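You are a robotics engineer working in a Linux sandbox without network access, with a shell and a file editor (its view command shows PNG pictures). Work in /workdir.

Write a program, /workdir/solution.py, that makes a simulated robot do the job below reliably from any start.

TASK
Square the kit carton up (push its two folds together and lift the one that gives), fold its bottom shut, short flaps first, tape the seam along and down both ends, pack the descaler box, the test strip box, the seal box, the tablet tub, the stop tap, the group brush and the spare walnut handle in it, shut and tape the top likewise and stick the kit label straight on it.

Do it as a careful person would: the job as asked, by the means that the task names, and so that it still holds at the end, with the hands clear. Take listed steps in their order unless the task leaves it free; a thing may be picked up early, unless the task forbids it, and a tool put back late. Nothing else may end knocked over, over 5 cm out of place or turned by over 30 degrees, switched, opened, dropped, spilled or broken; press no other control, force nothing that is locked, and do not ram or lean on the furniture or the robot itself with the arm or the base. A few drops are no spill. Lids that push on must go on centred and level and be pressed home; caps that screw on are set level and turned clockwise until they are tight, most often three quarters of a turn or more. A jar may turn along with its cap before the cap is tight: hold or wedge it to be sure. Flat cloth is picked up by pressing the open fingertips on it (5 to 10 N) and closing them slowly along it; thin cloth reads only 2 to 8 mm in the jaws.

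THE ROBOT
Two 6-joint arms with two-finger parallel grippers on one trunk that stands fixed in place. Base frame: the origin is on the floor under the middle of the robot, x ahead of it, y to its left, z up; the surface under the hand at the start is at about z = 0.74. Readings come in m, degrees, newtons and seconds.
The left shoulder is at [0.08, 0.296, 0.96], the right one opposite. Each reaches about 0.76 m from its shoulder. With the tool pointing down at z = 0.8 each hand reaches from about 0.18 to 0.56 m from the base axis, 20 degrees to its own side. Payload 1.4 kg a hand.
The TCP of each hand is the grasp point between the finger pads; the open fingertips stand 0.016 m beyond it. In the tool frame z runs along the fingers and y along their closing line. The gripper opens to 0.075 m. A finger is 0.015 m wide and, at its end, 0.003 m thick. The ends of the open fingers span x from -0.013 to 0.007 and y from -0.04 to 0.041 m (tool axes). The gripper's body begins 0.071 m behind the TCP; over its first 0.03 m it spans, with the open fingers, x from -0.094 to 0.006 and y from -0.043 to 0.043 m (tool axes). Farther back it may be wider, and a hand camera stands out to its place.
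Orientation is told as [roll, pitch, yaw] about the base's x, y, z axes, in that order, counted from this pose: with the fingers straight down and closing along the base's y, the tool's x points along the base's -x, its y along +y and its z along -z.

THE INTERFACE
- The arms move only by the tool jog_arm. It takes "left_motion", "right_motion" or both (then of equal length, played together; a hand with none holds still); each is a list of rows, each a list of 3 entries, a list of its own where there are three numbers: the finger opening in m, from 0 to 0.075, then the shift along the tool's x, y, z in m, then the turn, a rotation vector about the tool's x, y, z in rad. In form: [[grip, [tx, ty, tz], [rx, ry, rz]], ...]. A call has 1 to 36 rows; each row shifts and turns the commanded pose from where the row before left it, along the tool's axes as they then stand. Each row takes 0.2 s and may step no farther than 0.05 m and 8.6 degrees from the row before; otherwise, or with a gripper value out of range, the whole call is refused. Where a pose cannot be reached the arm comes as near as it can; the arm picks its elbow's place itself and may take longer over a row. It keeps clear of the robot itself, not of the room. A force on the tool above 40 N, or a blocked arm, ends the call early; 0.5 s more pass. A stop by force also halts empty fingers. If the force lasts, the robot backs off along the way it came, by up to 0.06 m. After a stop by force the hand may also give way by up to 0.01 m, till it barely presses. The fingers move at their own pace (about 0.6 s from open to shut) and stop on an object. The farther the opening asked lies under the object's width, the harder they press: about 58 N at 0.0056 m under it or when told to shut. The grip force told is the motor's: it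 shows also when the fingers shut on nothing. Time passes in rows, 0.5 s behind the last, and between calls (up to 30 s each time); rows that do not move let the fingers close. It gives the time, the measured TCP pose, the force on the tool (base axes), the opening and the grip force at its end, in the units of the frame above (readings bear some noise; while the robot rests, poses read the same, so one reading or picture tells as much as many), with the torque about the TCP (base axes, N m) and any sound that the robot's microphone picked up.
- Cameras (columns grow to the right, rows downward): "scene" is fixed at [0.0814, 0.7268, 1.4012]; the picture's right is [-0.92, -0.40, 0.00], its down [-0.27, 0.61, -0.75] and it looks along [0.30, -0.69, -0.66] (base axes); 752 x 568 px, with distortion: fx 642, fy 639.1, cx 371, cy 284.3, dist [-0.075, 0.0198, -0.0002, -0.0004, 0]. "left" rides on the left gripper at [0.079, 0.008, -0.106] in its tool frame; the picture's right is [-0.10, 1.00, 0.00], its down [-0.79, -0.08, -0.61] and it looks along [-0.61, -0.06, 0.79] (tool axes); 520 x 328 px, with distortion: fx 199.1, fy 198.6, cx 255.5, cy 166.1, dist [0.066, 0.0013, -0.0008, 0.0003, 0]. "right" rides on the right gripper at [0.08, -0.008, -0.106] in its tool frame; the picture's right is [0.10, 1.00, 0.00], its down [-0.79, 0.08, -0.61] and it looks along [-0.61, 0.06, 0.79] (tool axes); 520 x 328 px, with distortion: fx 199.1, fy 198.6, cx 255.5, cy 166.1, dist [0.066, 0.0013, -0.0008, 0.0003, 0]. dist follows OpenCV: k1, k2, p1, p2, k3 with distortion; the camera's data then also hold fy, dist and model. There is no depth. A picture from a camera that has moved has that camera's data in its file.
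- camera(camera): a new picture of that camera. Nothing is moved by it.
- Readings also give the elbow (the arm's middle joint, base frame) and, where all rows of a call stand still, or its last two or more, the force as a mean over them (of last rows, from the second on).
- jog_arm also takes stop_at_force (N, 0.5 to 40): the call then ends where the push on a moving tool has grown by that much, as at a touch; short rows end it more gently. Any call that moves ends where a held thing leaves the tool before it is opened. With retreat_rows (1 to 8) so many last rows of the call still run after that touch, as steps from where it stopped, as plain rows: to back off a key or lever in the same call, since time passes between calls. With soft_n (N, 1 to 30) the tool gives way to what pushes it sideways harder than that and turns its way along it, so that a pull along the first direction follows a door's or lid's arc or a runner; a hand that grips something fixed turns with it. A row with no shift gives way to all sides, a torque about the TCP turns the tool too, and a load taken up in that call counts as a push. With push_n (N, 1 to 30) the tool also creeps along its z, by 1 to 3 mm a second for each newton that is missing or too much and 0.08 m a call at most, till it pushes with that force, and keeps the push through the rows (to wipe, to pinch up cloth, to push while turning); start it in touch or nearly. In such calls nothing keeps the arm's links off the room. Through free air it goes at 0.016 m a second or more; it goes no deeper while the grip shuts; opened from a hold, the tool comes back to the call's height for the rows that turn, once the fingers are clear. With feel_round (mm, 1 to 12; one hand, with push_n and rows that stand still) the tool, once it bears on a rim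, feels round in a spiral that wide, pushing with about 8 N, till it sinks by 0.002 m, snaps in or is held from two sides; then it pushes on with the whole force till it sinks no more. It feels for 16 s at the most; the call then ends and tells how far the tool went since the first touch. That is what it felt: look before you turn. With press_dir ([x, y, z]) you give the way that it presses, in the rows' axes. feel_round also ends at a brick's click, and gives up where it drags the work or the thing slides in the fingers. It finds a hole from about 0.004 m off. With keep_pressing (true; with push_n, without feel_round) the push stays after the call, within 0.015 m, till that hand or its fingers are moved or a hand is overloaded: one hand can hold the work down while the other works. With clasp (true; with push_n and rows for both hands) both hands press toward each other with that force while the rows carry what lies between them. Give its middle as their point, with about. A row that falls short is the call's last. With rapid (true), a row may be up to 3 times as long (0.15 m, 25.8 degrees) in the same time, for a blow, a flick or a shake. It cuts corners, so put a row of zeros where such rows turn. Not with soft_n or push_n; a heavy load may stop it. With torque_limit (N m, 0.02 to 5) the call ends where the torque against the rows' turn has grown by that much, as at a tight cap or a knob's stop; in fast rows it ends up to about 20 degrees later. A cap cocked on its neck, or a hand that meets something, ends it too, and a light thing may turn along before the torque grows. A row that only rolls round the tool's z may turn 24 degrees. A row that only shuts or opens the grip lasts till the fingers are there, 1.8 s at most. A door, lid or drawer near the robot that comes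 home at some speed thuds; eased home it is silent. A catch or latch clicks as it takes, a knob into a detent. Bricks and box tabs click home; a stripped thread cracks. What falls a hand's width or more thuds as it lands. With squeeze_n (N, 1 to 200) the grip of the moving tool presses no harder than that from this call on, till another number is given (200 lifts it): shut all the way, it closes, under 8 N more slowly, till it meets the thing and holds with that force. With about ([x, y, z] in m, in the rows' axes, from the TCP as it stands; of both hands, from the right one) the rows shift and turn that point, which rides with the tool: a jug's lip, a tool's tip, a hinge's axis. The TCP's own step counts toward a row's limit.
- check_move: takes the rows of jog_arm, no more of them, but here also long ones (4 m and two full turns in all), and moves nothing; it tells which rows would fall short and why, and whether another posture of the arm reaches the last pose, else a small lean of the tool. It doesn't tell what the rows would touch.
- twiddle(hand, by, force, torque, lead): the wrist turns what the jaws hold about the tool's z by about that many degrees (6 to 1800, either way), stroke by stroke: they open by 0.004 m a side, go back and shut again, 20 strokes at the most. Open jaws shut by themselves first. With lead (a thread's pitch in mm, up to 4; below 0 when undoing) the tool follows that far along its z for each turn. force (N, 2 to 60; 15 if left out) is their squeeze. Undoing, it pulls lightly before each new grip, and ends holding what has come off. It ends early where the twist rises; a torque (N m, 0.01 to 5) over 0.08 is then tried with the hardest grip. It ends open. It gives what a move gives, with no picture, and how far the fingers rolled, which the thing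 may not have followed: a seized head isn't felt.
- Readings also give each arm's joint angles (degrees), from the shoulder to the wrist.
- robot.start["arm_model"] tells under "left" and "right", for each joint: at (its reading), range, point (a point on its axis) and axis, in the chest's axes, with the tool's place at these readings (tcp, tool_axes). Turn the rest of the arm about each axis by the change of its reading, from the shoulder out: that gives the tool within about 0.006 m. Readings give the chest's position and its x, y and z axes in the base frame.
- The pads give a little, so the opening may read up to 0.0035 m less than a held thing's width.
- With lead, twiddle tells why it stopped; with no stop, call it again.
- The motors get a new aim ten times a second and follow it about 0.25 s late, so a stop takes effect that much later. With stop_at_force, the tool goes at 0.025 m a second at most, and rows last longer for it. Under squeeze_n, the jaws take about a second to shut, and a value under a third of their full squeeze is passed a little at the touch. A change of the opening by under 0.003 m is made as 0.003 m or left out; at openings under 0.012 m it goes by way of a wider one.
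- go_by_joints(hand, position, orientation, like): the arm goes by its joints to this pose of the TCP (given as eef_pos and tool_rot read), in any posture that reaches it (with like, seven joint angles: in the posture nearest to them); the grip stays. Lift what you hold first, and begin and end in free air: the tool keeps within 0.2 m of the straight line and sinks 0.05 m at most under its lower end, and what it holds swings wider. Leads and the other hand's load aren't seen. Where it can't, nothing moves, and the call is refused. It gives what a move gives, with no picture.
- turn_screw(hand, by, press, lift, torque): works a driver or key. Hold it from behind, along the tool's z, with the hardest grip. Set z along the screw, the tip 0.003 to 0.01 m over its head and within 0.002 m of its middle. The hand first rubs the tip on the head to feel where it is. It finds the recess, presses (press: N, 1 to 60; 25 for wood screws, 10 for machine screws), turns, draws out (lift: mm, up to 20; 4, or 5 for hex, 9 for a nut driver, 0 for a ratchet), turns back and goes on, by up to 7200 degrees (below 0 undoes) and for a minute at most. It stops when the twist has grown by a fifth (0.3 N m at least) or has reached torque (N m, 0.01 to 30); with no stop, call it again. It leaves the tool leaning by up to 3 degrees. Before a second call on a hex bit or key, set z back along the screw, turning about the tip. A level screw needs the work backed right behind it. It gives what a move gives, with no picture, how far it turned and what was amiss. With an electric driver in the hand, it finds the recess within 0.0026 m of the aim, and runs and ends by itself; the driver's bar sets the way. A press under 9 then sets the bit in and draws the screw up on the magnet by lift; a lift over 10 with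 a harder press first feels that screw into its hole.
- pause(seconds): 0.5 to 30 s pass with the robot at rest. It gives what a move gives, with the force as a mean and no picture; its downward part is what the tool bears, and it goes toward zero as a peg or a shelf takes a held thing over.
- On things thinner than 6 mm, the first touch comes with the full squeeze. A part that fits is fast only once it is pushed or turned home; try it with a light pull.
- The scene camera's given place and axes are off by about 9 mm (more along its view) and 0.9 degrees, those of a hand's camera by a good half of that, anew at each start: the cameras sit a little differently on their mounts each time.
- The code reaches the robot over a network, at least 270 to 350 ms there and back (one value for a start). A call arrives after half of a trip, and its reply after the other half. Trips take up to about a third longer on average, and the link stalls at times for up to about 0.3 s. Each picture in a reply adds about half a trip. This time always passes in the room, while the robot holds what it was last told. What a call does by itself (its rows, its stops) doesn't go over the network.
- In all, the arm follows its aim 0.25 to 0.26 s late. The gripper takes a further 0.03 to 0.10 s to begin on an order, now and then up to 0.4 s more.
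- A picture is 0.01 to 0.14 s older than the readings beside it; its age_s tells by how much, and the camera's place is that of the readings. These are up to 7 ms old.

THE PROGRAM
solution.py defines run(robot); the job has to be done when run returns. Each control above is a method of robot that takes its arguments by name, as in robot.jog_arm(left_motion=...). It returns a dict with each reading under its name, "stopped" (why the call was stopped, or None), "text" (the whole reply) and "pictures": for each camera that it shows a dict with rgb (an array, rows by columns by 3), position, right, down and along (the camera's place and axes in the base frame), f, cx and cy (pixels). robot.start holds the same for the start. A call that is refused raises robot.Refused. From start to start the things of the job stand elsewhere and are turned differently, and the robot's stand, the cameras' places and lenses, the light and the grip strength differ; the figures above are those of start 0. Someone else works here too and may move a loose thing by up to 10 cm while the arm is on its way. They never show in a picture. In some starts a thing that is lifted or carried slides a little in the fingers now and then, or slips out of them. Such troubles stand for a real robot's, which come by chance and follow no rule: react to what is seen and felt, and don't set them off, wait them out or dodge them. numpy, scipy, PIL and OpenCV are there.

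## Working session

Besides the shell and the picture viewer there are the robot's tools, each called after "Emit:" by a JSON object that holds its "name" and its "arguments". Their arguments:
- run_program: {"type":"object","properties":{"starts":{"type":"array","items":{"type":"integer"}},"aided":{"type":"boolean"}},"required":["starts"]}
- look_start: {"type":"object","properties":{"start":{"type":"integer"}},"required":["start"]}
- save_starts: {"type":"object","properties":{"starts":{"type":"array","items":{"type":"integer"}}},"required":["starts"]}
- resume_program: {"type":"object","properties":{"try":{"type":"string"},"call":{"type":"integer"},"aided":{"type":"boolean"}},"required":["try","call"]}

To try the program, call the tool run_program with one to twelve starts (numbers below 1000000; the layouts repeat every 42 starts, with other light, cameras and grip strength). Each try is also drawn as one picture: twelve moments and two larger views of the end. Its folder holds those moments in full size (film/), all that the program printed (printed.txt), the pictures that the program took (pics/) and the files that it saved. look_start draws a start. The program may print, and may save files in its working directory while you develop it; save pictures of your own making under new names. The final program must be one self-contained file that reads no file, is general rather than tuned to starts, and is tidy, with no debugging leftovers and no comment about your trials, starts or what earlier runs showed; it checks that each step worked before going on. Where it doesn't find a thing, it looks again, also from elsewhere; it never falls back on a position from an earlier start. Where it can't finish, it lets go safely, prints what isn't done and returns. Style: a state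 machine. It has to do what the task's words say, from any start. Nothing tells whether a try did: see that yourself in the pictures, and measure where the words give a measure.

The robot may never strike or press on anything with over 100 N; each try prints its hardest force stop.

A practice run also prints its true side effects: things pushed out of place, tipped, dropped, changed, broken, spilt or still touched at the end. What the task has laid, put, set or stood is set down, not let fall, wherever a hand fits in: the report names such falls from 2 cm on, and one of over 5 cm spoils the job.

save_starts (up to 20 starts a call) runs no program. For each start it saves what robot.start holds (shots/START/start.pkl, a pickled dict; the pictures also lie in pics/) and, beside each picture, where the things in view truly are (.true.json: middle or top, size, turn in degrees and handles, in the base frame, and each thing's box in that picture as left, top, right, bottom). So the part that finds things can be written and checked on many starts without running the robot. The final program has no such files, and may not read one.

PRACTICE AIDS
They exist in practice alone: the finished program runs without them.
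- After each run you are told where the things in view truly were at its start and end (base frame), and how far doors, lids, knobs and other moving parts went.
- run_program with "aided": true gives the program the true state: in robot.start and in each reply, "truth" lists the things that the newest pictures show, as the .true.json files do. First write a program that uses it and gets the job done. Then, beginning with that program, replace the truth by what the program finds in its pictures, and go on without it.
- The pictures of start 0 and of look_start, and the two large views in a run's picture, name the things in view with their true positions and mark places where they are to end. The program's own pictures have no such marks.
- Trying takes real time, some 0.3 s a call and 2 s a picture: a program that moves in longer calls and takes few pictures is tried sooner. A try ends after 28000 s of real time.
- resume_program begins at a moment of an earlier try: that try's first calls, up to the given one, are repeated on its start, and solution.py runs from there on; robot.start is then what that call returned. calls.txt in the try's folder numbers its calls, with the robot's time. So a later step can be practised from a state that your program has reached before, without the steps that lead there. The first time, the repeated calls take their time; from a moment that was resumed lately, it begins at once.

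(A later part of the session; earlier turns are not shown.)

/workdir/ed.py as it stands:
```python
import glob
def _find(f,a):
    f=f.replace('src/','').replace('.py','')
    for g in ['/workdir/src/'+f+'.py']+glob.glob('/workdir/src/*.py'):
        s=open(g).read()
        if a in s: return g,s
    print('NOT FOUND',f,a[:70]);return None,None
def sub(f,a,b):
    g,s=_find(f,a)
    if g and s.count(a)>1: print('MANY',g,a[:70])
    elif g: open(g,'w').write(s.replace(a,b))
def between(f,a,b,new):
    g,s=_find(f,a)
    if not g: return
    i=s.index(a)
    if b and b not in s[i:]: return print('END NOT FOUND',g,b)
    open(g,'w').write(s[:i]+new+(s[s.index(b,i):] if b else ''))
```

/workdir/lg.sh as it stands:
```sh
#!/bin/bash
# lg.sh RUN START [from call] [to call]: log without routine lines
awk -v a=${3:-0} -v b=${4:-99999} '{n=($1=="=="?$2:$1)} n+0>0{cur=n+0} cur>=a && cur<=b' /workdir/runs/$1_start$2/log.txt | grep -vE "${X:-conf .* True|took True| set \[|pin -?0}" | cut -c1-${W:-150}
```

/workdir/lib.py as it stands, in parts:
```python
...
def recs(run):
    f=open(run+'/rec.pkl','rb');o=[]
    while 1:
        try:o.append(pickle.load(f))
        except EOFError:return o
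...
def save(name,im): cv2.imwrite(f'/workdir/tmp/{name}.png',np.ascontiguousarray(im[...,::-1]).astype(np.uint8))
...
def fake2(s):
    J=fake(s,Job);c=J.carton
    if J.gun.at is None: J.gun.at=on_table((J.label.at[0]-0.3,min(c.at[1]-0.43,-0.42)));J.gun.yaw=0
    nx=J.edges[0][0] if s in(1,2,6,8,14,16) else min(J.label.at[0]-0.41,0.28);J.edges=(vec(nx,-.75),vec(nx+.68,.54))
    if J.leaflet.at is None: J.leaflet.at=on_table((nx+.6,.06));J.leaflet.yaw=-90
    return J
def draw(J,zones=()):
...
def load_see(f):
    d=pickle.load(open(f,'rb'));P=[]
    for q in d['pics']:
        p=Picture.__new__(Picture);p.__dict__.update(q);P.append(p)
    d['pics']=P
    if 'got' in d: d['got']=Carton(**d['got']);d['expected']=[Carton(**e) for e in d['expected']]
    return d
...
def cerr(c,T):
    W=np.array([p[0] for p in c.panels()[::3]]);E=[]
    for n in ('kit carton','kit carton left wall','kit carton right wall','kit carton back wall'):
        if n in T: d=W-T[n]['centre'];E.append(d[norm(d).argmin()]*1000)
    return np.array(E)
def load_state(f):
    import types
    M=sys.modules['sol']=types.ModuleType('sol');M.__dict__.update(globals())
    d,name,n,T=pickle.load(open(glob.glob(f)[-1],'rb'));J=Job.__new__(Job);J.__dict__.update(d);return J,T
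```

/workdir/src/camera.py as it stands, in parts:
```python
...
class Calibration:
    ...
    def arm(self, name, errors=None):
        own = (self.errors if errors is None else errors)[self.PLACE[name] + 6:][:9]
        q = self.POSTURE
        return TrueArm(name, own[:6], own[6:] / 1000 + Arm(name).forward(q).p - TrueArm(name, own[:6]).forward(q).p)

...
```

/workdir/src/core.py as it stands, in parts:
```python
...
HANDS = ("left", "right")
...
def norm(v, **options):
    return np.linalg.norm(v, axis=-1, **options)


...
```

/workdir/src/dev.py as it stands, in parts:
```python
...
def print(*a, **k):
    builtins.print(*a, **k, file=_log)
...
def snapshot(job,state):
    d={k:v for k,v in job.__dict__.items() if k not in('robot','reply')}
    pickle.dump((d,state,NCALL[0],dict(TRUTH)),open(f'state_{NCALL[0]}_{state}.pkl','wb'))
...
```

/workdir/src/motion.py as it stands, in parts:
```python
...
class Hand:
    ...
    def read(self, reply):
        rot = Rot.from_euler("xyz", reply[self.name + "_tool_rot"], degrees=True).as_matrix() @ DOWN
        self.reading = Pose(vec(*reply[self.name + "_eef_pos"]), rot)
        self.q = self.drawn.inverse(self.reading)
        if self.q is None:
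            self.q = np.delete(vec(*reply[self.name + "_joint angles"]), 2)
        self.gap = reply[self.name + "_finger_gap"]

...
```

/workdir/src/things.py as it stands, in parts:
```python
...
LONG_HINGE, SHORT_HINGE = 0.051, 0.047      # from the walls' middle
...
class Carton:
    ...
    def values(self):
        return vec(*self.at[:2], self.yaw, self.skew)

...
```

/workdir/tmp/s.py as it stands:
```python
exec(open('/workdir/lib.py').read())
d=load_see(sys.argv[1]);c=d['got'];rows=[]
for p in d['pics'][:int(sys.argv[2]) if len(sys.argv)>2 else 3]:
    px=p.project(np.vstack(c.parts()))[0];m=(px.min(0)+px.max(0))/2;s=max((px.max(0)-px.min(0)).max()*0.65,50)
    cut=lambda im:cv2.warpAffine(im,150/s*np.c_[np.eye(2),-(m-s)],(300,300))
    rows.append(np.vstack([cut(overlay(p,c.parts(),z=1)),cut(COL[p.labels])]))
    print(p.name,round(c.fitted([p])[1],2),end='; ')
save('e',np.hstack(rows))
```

```bash
cd /workdir
X=zzz W=100 ./lg.sh 081 1 271 402 | grep -E "pin|break"; X=zzz W=100 ./lg.sh 081 1 446 620 | grep -E "pin|break"; echo; for s in 0 2 9; do X=zzz W=100 ./lg.sh 081 $s | grep -E "pin|break"; done; cat tr.py
```

```text
278 pin 0.016 h3.9 off [2 0 3]
285 pin -0.009 h11.2 off [ 1 -1  5]
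292 pin -0.014 h10.8 off [1 0 4]
297 511s break_open  C[0.455, 0.024, 0.742] y-94 t0 th=2 
323 pin 0.016 h3.5 off [1 0 2]
330 pin -0.009 h5.0 off [-1  0 -1]
337 pin -0.014 h10.5 off [ 2 -2  5]
344 pin -0.020 h10.4 off [ 1 -1  4]
349 596s break_open  C[0.468, 0.037, 0.742] y-98 t0 th=2 
376 pin 0.016 h3.5 off [ 0 -1  2]
383 pin -0.009 h4.6 off [-1  0 -1]
390 pin -0.014 h11.0 off [ 2 -3  5]
397 pin -0.020 h10.5 off [ 1 -2  4]
402 683s break_open  C[0.473, 0.036, 0.742] y-93 t0 th=2 
459 pin 0.016 h3.1 off [-1 -1  2]
466 pin -0.009 h5.1 off [-1  1  0]
471 804s break_open  C[0.461, 0.002, 0.742] y-94 t0 th=5 
498 pin 0.016 h3.3 off [0 1 2]
505 pin -0.009 h5.3 off [-1  1  0]
511 874s break_open  C[0.454, 0.003, 0.742] y-92 t0 th=15 

256 pin 0.016 h2.6 off [ 1 -1  2]
263 pin -0.009 h4.2 off [ 0 -1 -1]
270 pin -0.014 h4.7 off [ 0 -1  0]
276 478s break_open  C[0.44, -0.005, 0.742] y-101 t0 th=14 
238 pin 0.016 h3.8 off [0 1 3]
245 pin -0.009 h5.9 off [-1 -1  0]
251 440s break_open  C[0.437, -0.004, 0.742] y-99 t0 th=14 
281 pin 0.016 h2.9 off [-1 -2  2]
288 pin -0.009 h6.0 off [-1 -4  1]
294 476s break_open  th=15 
"""tr.py RUN A B [l|r]: tips, offsets and forces of calls A..B"""
exec(open('/workdir/lib.py').read())
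run=glob.glob('/workdir/runs/'+sys.argv[1])[0];a,b=int(sys.argv[2]),int(sys.argv[3]);hs=sys.argv[4] if len(sys.argv)>4 else 'lr'
for r in recs(run):
    if a<=r['n']<=b:
        T={t['name']:t for t in r.get('truth',[])};s=str(r['n'])
        for h in HANDS:
            if h[0] in hs:
                L=r['state'][h];tip=L[0]+0.016*L[1][:,2];atip=L[2]+0.016*L[3][:,2]
                s+=f" {h[0]} {(tip*1000).round().astype(int)} off{((tip-atip)*1000).round().astype(int)} F{np.round(r[h+'_contact_force']).astype(int)} g{r[h+'_finger_gap']*1000:.0f}"
        s+=' '+' '.join(f"{n.split()[2][0]}{np.round(np.array(T[n]['centre'])*1000).astype(int)}" for n in T if n.endswith(' wall') or n=='kit carton ')[:60]
        s+=' '+str([T[n]['now'] if 'back' not in n else 180-T[n]['now'] for n in T if n.endswith(' wall')][:1])+' '+str(r.get('heard') or '')
        print(' '.join(s.split()))
```

```bash
cd /workdir && python3 tr.py 081_start1 278 286 l | cut -c1-110; python3 tr.py 081_start1 461 470 | cut -c1-150; python3 tr.py 081_start1 505 510 | cut -c1-150; python3 tr.py 081_start16 108 113 r | cut -c1-70
```

```text
278 l [290 30 744] off[3 0 3] F[-2 1 9] g0 b[ 440 -171 752] l[440 34 749] [2.0]
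279 l [288 33 763] off[1 3 0] F[-1 0 -3] g0 b[ 440 -171 752] l[440 34 749] [2.0]
280 l [290 31 752] off[1 1 1] F[0 1 1] g0 b[ 440 -171 752] l[440 34 749] [2.0]
281 l [298 29 752] off[ 2 -1 2] F[0 0 1] g0 b[ 440 -171 752] l[440 34 749] [2.0]
282 l [306 29 751] off[ 1 -1 2] F[-3 2 2] g0 b[ 440 -171 752] l[441 34 749] [2.0]
283 l [312 29 751] off[ 0 -1 3] F[-1 1 1] g0 b[ 441 -173 752] l[447 32 749] [2.0]
284 l [313 29 751] off[ 1 -1 5] F[-2 2 4] g0 b[ 441 -173 752] l[447 32 749] [2.0]
285 l [313 28 751] off[ 1 -1 5] F[-2 1 11] g1 b[ 441 -173 752] l[447 32 749] [2.0]
286 l [289 31 765] off[2 1 1] F[ 1 1 -2] g0 b[ 442 -174 752] l[450 31 749] [2.0]
461 l [305 35 752] off[ 1 -2 2] F[-1 0 1] g0 r [ 400 -265 755] off[-3 0 1] F[0 0 1] g75 b[ 448 -169 752] l[455 36 749] [2.0]
462 l [311 35 749] off[ 0 -1 0] F[-1 0 1] g0 r [ 400 -265 755] off[-3 0 1] F[0 0 1] g75 b[ 448 -169 752] l[455 36 749] [2.0]
463 l [319 36 750] off[0 0 1] F[-2 2 1] g0 r [ 399 -265 755] off[-3 0 1] F[ 0 -1 0] g75 b[ 448 -169 752] l[455 36 749] [2.0]
464 l [325 37 750] off[-2 1 0] F[-2 2 0] g0 r [ 399 -265 755] off[-3 0 1] F[0 0 0] g75 b[ 448 -170 752] l[461 35 749] [2.0]
465 l [327 35 748] off[1 0 2] F[0 1 2] g0 r [ 399 -265 755] off[-3 0 1] F[0 1 1] g75 b[ 448 -170 752] l[464 34 749] [2.0]
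466 l [326 37 745] off[-1 1 0] F[0 0 4] g0 r [ 399 -265 755] off[-3 -1 1] F[ 1 -1 0] g75 b[ 448 -171 752] l[464 34 749] [2.0]
467 l [325 38 745] off[-2 2 -1] F[-1 1 5] g0 r [ 396 -250 757] off[-8 0 3] F[ 2 -4 -1] g75 b[ 448 -169 752] l[464 35 749] [2.0]
468 l [324 39 745] off[-2 3 -1] F[-1 1 8] g0 r [ 398 -221 846] off[-7 -1 5] F[ 1 -6 -1] g75 b[ 449 -139 842] l[464 52 794] [34.19999999999999]
469 l [324 39 745] off[-2 3 -1] F[-1 1 7] g0 r [ 401 -255 765] off[-3 -5 3] F[-1 1 1] g75 b[ 448 -167 760] l[464 37 753] [4.900000000000006]
470 l [324 39 745] off[-2 3 -1] F[-2 0 8] g0 r [ 398 -283 824] off[-4 -3 1] F[ 2 -1 -2] g75 l[464 37 753] b[ 448 -167 760] [4.9]
505 l [318 33 745] off[-1 1 0] F[-1 -1 6] g0 r [ 403 -261 754] off[-3 4 1] F[ 1 -1 -1] g75 b[ 447 -170 752] l[456 35 749] [2.0999999999999943]
506 l [317 36 746] off[-2 3 0] F[ 0 -1 6] g0 r [ 398 -247 758] off[-8 3 4] F[ 6 -6 -1] g75 b[ 447 -166 755] l[456 38 750] [3.3000000000000114]
507 l [317 37 746] off[-2 4 0] F[0 0 7] g0 r [ 394 -214 844] off[-12 6 3] F[ 4 -4 -1] g75 b[ 448 -133 847] l[456 56 796] [36.30000000000001]
508 l [317 37 746] off[-2 4 0] F[0 0 7] g0 r [ 392 -157 888] off[-14 8 1] F[ 0 -2 -1] g75 b[449 -77 895] l[457 85 820] [61.5]
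509 l [317 37 746] off[-2 4 0] F[0 0 7] g0 r [ 401 -243 779] off[-4 5 2] F[1 0 2] g75 b[ 448 -160 790] l[456 42 768] [15.199999999999989]
510 l [317 37 746] off[-2 4 0] F[-1 0 7] g0 r [ 402 -274 840] off[-3 5 3] F[-1 0 -3] g75 b[ 448 -160 790] l[456 42 768] [15.199999999999989]
108 r [ 252 -400 792] off[ 0 1 -1] F[ 0 1 -2] g60 b[ 348 -201 752] l[3
109 r [ 249 -402 761] off[ 2 -1 13] F[-1 0 10] g60 b[ 348 -201 752] l[
110 r [ 249 -402 762] off[ 2 -1 14] F[-1 0 8] g60 b[ 348 -201 752] l[3
111 r [ 249 -402 762] off[ 2 -1 14] F[1 0 8] g60 b[ 348 -201 752] l[31
112 r [ 257 -402 826] off[ 1 -1 4] F[ 3 -2 -1] g60 b[ 348 -201 752] l[
113 r [ 251 -368 924] off[-1 0 0] F[ 1 -1 0] g75 b[ 348 -201 752] l[31
```

```bash
cd /workdir && t(){ python3 tr.py 081_start$1 $2 $3 $4 | cut -d' ' -f1-12 | sed 's/ [blr]\[.*//' | tr '\n' ';'; echo; }; t 8 163 168 l; t 1 181 186 l; t 9 133 138 l; t 9 147 152 l; t 3 210 215 r; t 3 230 235 r; X=zzz ./lg.sh 081 3 200 338 | grep -E "set|took" | cut -c1-50 | tr '\n' ';'; python3 tmp/s.py runs/081_start8/see_241.pkl 4
```

```text
163 l [379 206 802] off[-1 0 -1] F[ 0 -1 0];164 l [379 207 759] off[-1 0 1] F[0 0 0] g74;165 l [378 207 757] off[-2 1 -1] F[0 1 0] g0;166 l [378 207 757] off[-2 1 -1] F[0 0 1] g0;167 l [378 207 757] off[-2 1 -1] F[ 0 -1 1];168 l [379 206 833] off[-1 0 0] F[ 1 0 -1];
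181 l [661 210 786] off[-2 -1 -6] F[-5 2 0] g75;182 l [661 212 788] off[-2 2 -4] F[-3 2 -1] g75;183 l [679 223 765] off[2 1 9] F[-9 3 2] g75;184 l [679 224 765] off[2 1 9] F[-2 0 0] g75;185 l [679 224 765] off[2 1 9] F[-1 0 0] g75;186 l [656 204 823] off[3 1 6] F[ 6 -2 -1];
133 l [470 253 792] off[-1 0 -1] F[-1 1 0] g72;134 l [472 253 749] off[1 0 1] F[-4 0 1] g72;135 l [470 254 746] off[ 0 0 -2] F[-1 0 1];136 l [470 254 746] off[ 0 0 -2] F[-2 1 -1];137 l [471 253 746] off[ 0 0 -2] F[0 0 0];138 l [471 254 822] off[ 1 1 -1] F[ 4 -1;
147 l [412 278 785] off[-2 0 -1] F[ 0 1 -1];148 l [414 277 785] off[ 0 0 -1] F[-1 2 0];149 l [432 264 754] off[9 1 6] F[0 1 2] g75;150 l [431 264 754] off[9 1 6] F[0 1 1] g75;151 l [431 264 754] off[9 1 6] F[0 1 2] g75;152 l [408 287 814] off[0 0 2] F[ 1 -1 -3];
210 r [ 539 -144 789] off[ 0 -1 0] F[-4 -1;211 r [ 540 -136 747] off[2 0 2] F[ 1 -1;212 r [ 539 -136 743] off[ 0 0 -2] F[1 0;213 r [ 539 -136 743] off[ 0 0 -2] F[1 0;214 r [ 538 -136 742] off[ 0 0 -3] F[2 0;215 r [ 538 -148 816] off[-1 -2 -2] F[-2 0 -1];
230 r [ 601 -199 791] off[ 1 -1 0] F[-1 0;231 r [ 609 -207 752] off[1 0 3] F[ 0 -1;232 r [ 619 -209 768] off[12 -2 18] F[0 0 0];233 r [ 617 -209 764] off[ 9 -2 15] F[1 1;234 r [ 618 -207 763] off[10 0 14] F[1 0 2];235 r [ 594 -192 816] off[-2 0 -3] F[-6 -3 -1];
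206 set [0.62 0.35] -8,1,0 ;219 took False r z[-0.3  0.  -1. ] tw0 gap75;239 took False r z[ 0.5  0.  -0.9] tw33 gap75;249 took True r z[ 0.8 -0.  -0.6] tw0 gap31;256 set [0.4 0.1] -6,0,-1 ;267 took True r z[ 0.5 -0.  -0.9] tw0 gap31;272 set [0.4  0.14] 1,1,0 ;281 took True r z[ 0.7 -0.  -0.7] tw0 gap31;288 set [0.4  0.18] 0,-2,-1 ;299 took True r z[ 0.7 -0.  -0.7] tw0 gap31;305 set [0.4  0.23] -1,4,2 ;314 took True r z[ 0.8 -0.  -0.6] tw0 gap31;321 set [0.4  0.28] -2,9,0 ;332 took True r z[ 0.8 -0.2 -0.6] tw0 gap31;338 set [0.35 0.32] -4,2,6 ;left 0.89; right 0.44; scene 0.65; left 0.54; 
```

View /workdir/tmp/e.png

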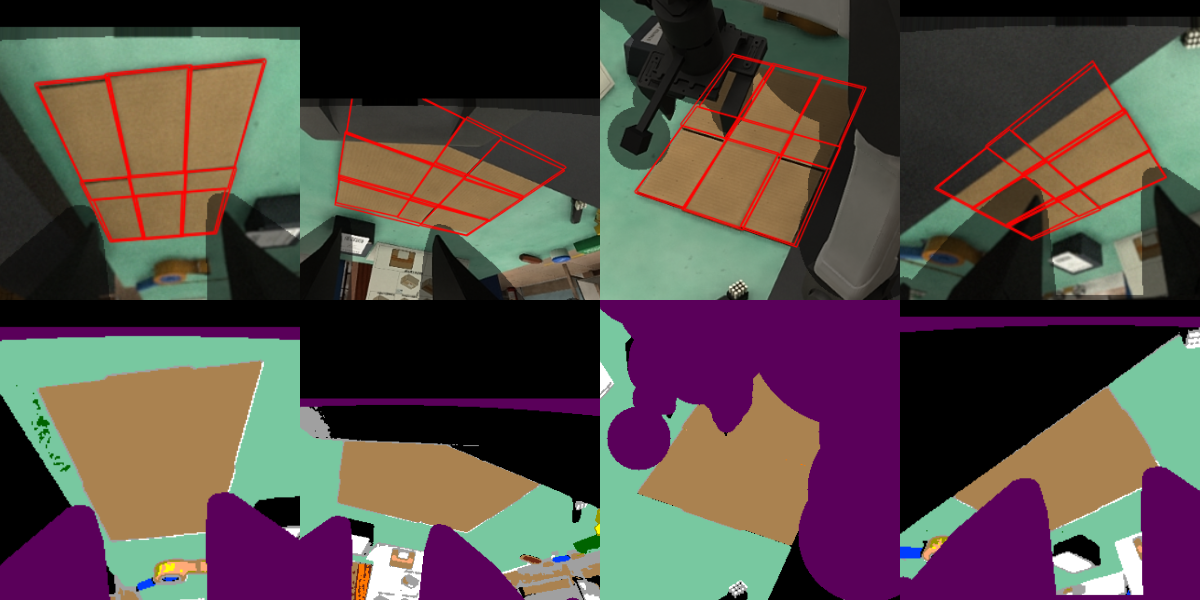

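```bash
cd /workdir && sed -n '/^def draw/,$p' lib.py | head -30; cat tmp/r3.py; python3 - <<'E'
exec(open('/workdir/lib.py').read())
ims=[]
for f in('081_start3/state_338*','081_start6/state_184*','081_start8/state_229*'):
    J,T=load_state(f);ims.append(draw(J,J.keep_out))
save('e',np.hstack(ims))
E
```

```text
def draw(J,zones=()):
    im=np.full((270,420,3),255,np.uint8);px=lambda P:np.int32(np.c_[180-P[:,1]*300,280-P[:,0]*300])
    hull=lambda b:cv2.convexHull(px(rim(b)))
    cv2.rectangle(im,*px(np.array(J.edges)).tolist(),(200,240,220),-1)
    cv2.fillPoly(im,[hull(J.carton.block())],(210,170,120))
    for z in zones: cv2.polylines(im,[hull(z)],True,(150,150,150))
    for t,col in zip(J.items+[J.label,J.gun,J.leaflet],[(0,130,0),(255,120,0),(220,220,0),(0,80,255),(255,0,0),(0,0,0),(130,50,30),(180,180,180),(60,120,200),(220,220,220)]):
        if t.at is not None: cv2.fillPoly(im,[hull(t.block())],col)
    return im
def load_see(f):
    d=pickle.load(open(f,'rb'));P=[]
    for q in d['pics']:
        p=Picture.__new__(Picture);p.__dict__.update(q);P.append(p)
    d['pics']=P
    if 'got' in d: d['got']=Carton(**d['got']);d['expected']=[Carton(**e) for e in d['expected']]
    return d
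def overlay(p,parts,col=(255,0,0),im=None,z=2):
    if im is None:
        im=cv2.resize(p.rgb,None,fx=z,fy=z,interpolation=cv2.INTER_CUBIC);h=cv2.resize(p.hidden,None,fx=z,fy=z,interpolation=cv2.INTER_NEAREST);im[h>0]//=2
    for part in parts: cv2.polylines(im,[cv2.convexHull(np.int32(((p.project(part)[0]+.5)*z-.5)*16))],True,col,1,cv2.LINE_AA,4)
    return im
def cerr(c,T):
    W=np.array([p[0] for p in c.panels()[::3]]);E=[]
    for n in ('kit carton','kit carton left wall','kit carton right wall','kit carton back wall'):
        if n in T: d=W-T[n]['centre'];E.append(d[norm(d).argmin()]*1000)
    return np.array(E)
def load_state(f):
    import types
    M=sys.modules['sol']=types.ModuleType('sol');M.__dict__.update(globals())
    d,name,n,T=pickle.load(open(glob.glob(f)[-1],'rb'));J=Job.__new__(Job);J.__dict__.update(d);return J,T
exec(open('lib.py').read())
def tu(s,h,t,g): s.log+=f' {h.name[0]}{t.name.split()[-2 if "box" in t.name else -1][:3]}'+('*' if g.twist else '')+('/' if abs(g.pose.R[2,1])>.1 else '');h.holds=(t,g);t.at=None;return True
def sd(s,h,at,yaw): t=h.holds[0];t.at,t.yaw=at,yaw
Job.take_up=tu;Job.set_down=sd;Job.make_way=lambda *a:0;M=[]
for s in range(20):
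    J=fake2(s);J.log='';t0=time.time()
    try: J.plan_bench();J.clear()
    except Trouble as e: J.log+=' !! '+str(e)
    print(s,J.bench and J.bench.values[:3],J.log,f'{time.time()-t0:.0f}s',flush=True);im=draw(J,getattr(J,'keep_out',()));cv2.putText(im,str(s),(5,20),0,.6,(0,0,0),2);M.append(im)
save('a',np.vstack([np.hstack(M[i:i+4]) for i in range(0,20,4)]))Traceback (most recent call last):
  File "<stdin>", line 4, in <module>
  File "<string>", line 83, in load_state
IndexError: list index out of range
```

View /workdir/tmp/e.png

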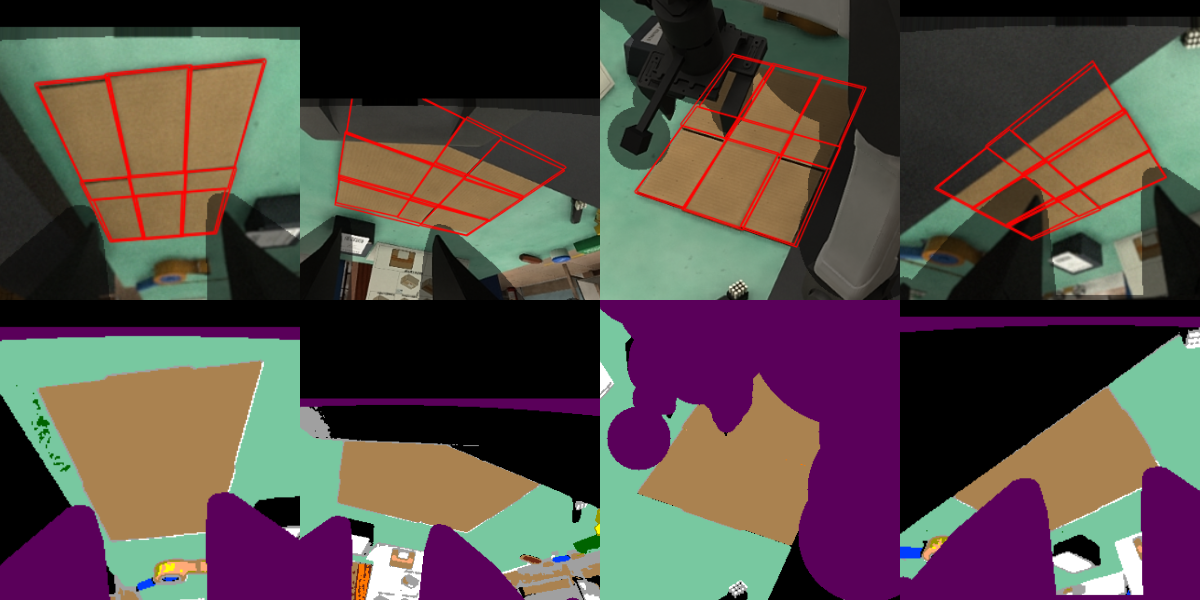

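```bash
cd /workdir && sed -i "s#glob.glob(f)\[-1\],'rb'));J=Job#glob.glob('/workdir/runs/'+f)[-1],'rb'));J=Job#" lib.py && python3 - <<'E'
exec(open('/workdir/lib.py').read())
ims=[]
for f in('081_start3/state_338*','081_start6/state_184*','081_start8/state_229*'):
    J,T=load_state(f);ims.append(draw(J,J.keep_out))
save('e',np.hstack(ims))
for s in range(20):
    J=fake2(s);print(s,[(t.name.split()[-2 if 'box' in t.name else -1][:3],round(min(norm((t.at-h.arm.base)[:2]) for h in J.hands.values()),2)) for t in J.items if t.at is not None and min(norm((t.at-h.arm.base)[:2]) for h in J.hands.values())>.6],end=' ')
E
```

```text
Traceback (most recent call last):
  File "<stdin>", line 4, in <module>
  File "<string>", line 83, in load_state
AttributeError: Can't get attribute 'Robot' on <module '__main__' from '<stdin>'>
```

```bash
cd /workdir && python3 - <<'E'
from ed import *
sub('dev',"if k not in('robot','reply')}","if k not in('robot','reply','interrupted')}")
s=open('lib.py').read()
s=s.replace("    M=sys.modules['sol']=types.ModuleType('sol');M.__dict__.update(globals())","    M=sys.modules['sol']=types.ModuleType('sol');M.__dict__.update(globals());sys.modules['__main__'].Robot=_R")
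open('lib.py','w').write(s)
E
python3 - <<'E'
exec(open('/workdir/lib.py').read())
ims=[]
for f in('081_start3/state_338*','081_start6/state_184*','081_start8/state_229*'):
    J,T=load_state(f);ims.append(draw(J,J.keep_out))
save('e',np.hstack(ims))
for s in range(20):
    J=fake2(s);print(s,[(t.name.split()[-2 if 'box' in t.name else -1][:3],round(float(min(norm((t.at-h.arm.base)[:2]) for h in J.hands.values())),2)) for t in J.items if t.at is not None and min(norm((t.at-h.arm.base)[:2]) for h in J.hands.values())>.6],end=' ')
E
```

```text
0 [] 1 [('des', 0.62), ('han', 0.63)] 2 [('han', 0.64)] 3 [] 4 [('tap', 0.68), ('han', 0.66)] 5 [('han', 0.62)] 6 [('bru', 0.63), ('han', 0.7)] 7 [('han', 0.61)] 8 [] 9 [('bru', 0.61)] 10 [] 11 [('han', 0.63)] 12 [] 13 [('sea', 0.67), ('han', 0.69)] 14 [('bru', 0.63), ('han', 0.61)] 15 [('bru', 0.68)] 16 [] 17 [] 18 [('han', 0.61)] 19 [('han', 0.67)] 
```

View /workdir/tmp/e.png

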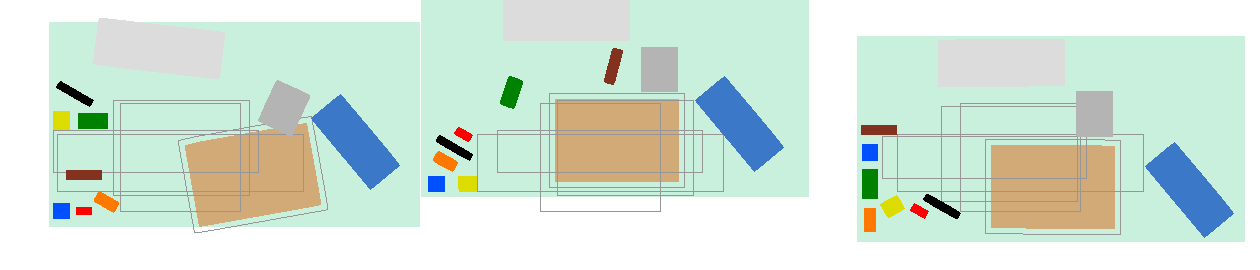

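```bash
cd /workdir && cat > tr2.py <<'E'
"""tr2.py RUN A B SEE: tips in the axes of the carton seen in see_SEE"""
exec(open('/workdir/lib.py').read())
run=glob.glob('/workdir/runs/'+sys.argv[1])[0];a,b=int(sys.argv[2]),int(sys.argv[3])
c=load_see(max((f for f in glob.glob(run+'/see_*.pkl') if int(f.split('_')[-1][:-4])<=a),key=lambda f:int(f.split('_')[-1][:-4])))['got'];A=np.array([c.along,c.across,Z]);o=c.middle+SHORT_HINGE*Z
I=lambda v:','.join(f'{x*1000:.0f}' for x in v)
for r in recs(run):
    if a<=r['n']<=b:
        T={t['name']:t for t in r.get('truth',[])};s=str(r['n'])
        for h in HANDS:
            if h[0] in (sys.argv[4] if len(sys.argv)>4 else 'lr'):
                L=r['state'][h];tip=L[0]+0.016*L[1][:,2];atip=L[2]+0.016*L[3][:,2]
                s+=f" {h[0]} {I(A@(tip-o))} off {I(A@(tip-atip))} g{r[h+'_finger_gap']*1000:.0f}"
        E=cerr(c,T)
        if len(E): s+=' C '+I(-A@E.mean(0)/1000)
        for n in sorted(T):
            if 'flap' in n and abs(T[n]['now'])>=3 and not 89<T[n]['now']<91: s+=' '+"".join(w[0] for w in n.split()[2:4])+f"{T[n]['now']:.0f}"
        print(s,r.get('heard') or '')
E
python3 tr2.py 081_start9 401 407; python3 tr2.py 081_start9 349 354;  python3 tr2.py 079_start14 823 829
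```

```text
401 l -0,92,112 off -0,-2,-6 g0 r -5,-269,124 off 1,-0,-1 g75 C 0,-2,-1 bb17 fb22 lb86 rb84 
402 l -1,94,115 off -1,0,-3 g0 r -0,-94,116 off -0,0,-2 g46 C 0,-2,-1 bb17 fb22 lb86 rb84 
403 l 0,80,65 off 0,1,-3 g0 r 1,-79,66 off 1,-0,-2 g11 C 0,-3,-1 bb17 fb22 lb86 rb84 
404 l -21,42,27 off 29,15,23 g0 r 33,-32,4 off -17,-6,0 g0 C 4,-9,-1 bb55 
405 l -22,42,27 off 28,15,23 g0 r 33,-32,4 off -17,-6,0 g0 C 4,-9,-1 bb56 
406 l -20,43,45 off -1,5,-3 g0 r 24,-39,47 off 5,-1,-1 g0 C 2,-24,-1 bb29 fb59 lb89 rb87 
407 l -19,100,91 off 0,1,-7 g0 r 19,-99,95 off -0,-0,-3 g0 C 2,-25,-1 bb29 fb50 lb88 rb87 
349 l -111,2,120 off 1,2,-1 g45 r 112,-0,120 off -0,-0,-1 g45 C 0,1,-1 
350 l -112,0,66 off -0,0,0 g45 r 113,2,64 off 0,2,-1 g45 C 0,1,-1 
351 l -82,-46,-40 off 3,-18,13 g16 r 85,-39,-41 off 0,-11,12 g16 C 4,-37,-2 lb150 rb145 
352 l -82,-46,-40 off 2,-18,13 g16 r 85,-39,-41 off 0,-11,12 g16 C 4,-37,-2 lb150 rb145 
353 l -44,-28,29 off -1,0,-2 g45 r 45,-28,30 off 2,0,-1 g45 C 2,-20,-1 lb87 rb83 
354 l -85,-29,99 off -1,-1,-2 g45 r 84,-28,100 off 0,-0,-1 g45 C 2,-20,-1 lb87 rb83 
823 l -4,95,119 off -4,1,1 g0 r -0,-94,116 off -0,0,-2 g0 C -1,-0,-1 bt21 ft24 lt84 rt87 
824 l -4,95,119 off -4,1,1 g0 r -0,-94,116 off -0,0,-2 g0 C -1,-0,-1 bt21 ft24 lt84 rt87 
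825 l -4,80,68 off -4,1,0 g0 r 1,-78,68 off 1,1,-0 g0 C -1,-0,-1 bt21 ft24 lt84 rt87 
826 l -30,35,16 off 20,8,12 g0 r 36,-30,5 off -14,-3,1 g0 C -1,-0,-1 bt87 ft78 
827 l -30,35,16 off 20,8,12 g0 r 36,-30,5 off -14,-3,1 g0 C -1,-0,-1 bt87 ft79 
828 l -23,41,47 off -5,3,-1 g0 r 16,-42,46 off -2,-3,-1 g0 C -1,-0,-1 bt48 ft49 lt87 rt87 
829 l -23,99,98 off -5,1,1 g0 r 17,-99,96 off -2,-1,-1 g0 C -1,-0,-1 bt48 ft42 lt87 rt87 
```

```bash
cd /workdir && python3 - <<'E'
exec(open('/workdir/lib.py').read())
for run,ns in(('081_start9',(403,404,405,406)),('079_start14',(826,))):
  for r in recs('runs/'+run):
    if r['n'] in ns: print(r['n'],r['left_contact_force'],r['left_wrist_torque'],r['right_contact_force'],r['right_wrist_torque'],r['left_joint angles'],[(t['name'][11:],t['centre'],t['yaw'],t['tilt']) for t in r['truth'] if t['name'].endswith('back wall')])
E
```

```text
Traceback (most recent call last):
  File "<stdin>", line 4, in <module>
KeyError: 'yaw'
```

```bash
cd /workdir && python3 - <<'E'
exec(open('/workdir/lib.py').read())
for run,ns in(('081_start9',(403,404,405,406)),('079_start14',(826,))):
  for r in recs('runs/'+run):
    if r['n'] in ns: print(r['n'],r['left_contact_force'],r['left_wrist_torque'],r['right_contact_force'],r['right_wrist_torque'],r['left_joint angles'],[(t['centre']) for t in r['truth'] if t['name'].endswith('back wall')])
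E
```

```text
403 [8.6, -1.6, 3.6] [0.05, 0.07, -0.03] [-5.5, 0.0, -1.5] [-0.02, -0.07, -0.02] [16.4, 46.7, 0.0, 41.3, 67.6, 56.6, 27.8] [[0.521, 0.048, 0.876]]
404 [3.0, -1.2, 10.6] [-0.05, 0.01, 0.03] [-3.0, 2.2, 7.5] [0.04, -0.01, -0.01] [20.4, 26.3, 0.0, 86.3, 31.8, 60.2, 33.2] [[0.51, 0.044, 0.876]]
405 [2.5, 0.5, 10.0] [-0.05, 0.0, 0.03] [-1.9, 1.9, 7.3] [0.02, 0.01, 0.02] [20.4, 26.3, 0.0, 86.3, 31.9, 60.2, 33.2] [[0.51, 0.044, 0.876]]
406 [-8.2, 1.6, -3.0] [0.01, -0.05, 0.07] [4.2, 0.3, 2.3] [-0.03, -0.01, 0.03] [20.0, 34.7, 0.0, 66.7, 52.1, 58.2, 31.9] [[0.496, 0.038, 0.876]]
826 [-0.4, -0.3, 7.4] [-0.15, 0.0, -0.05] [-3.1, 1.9, 6.2] [0.04, 0.1, 0.03] [25.4, 33.4, 0.0, 97.4, 13.8, 64.2, 32.9] [[0.411, -0.112, 0.792]]
```

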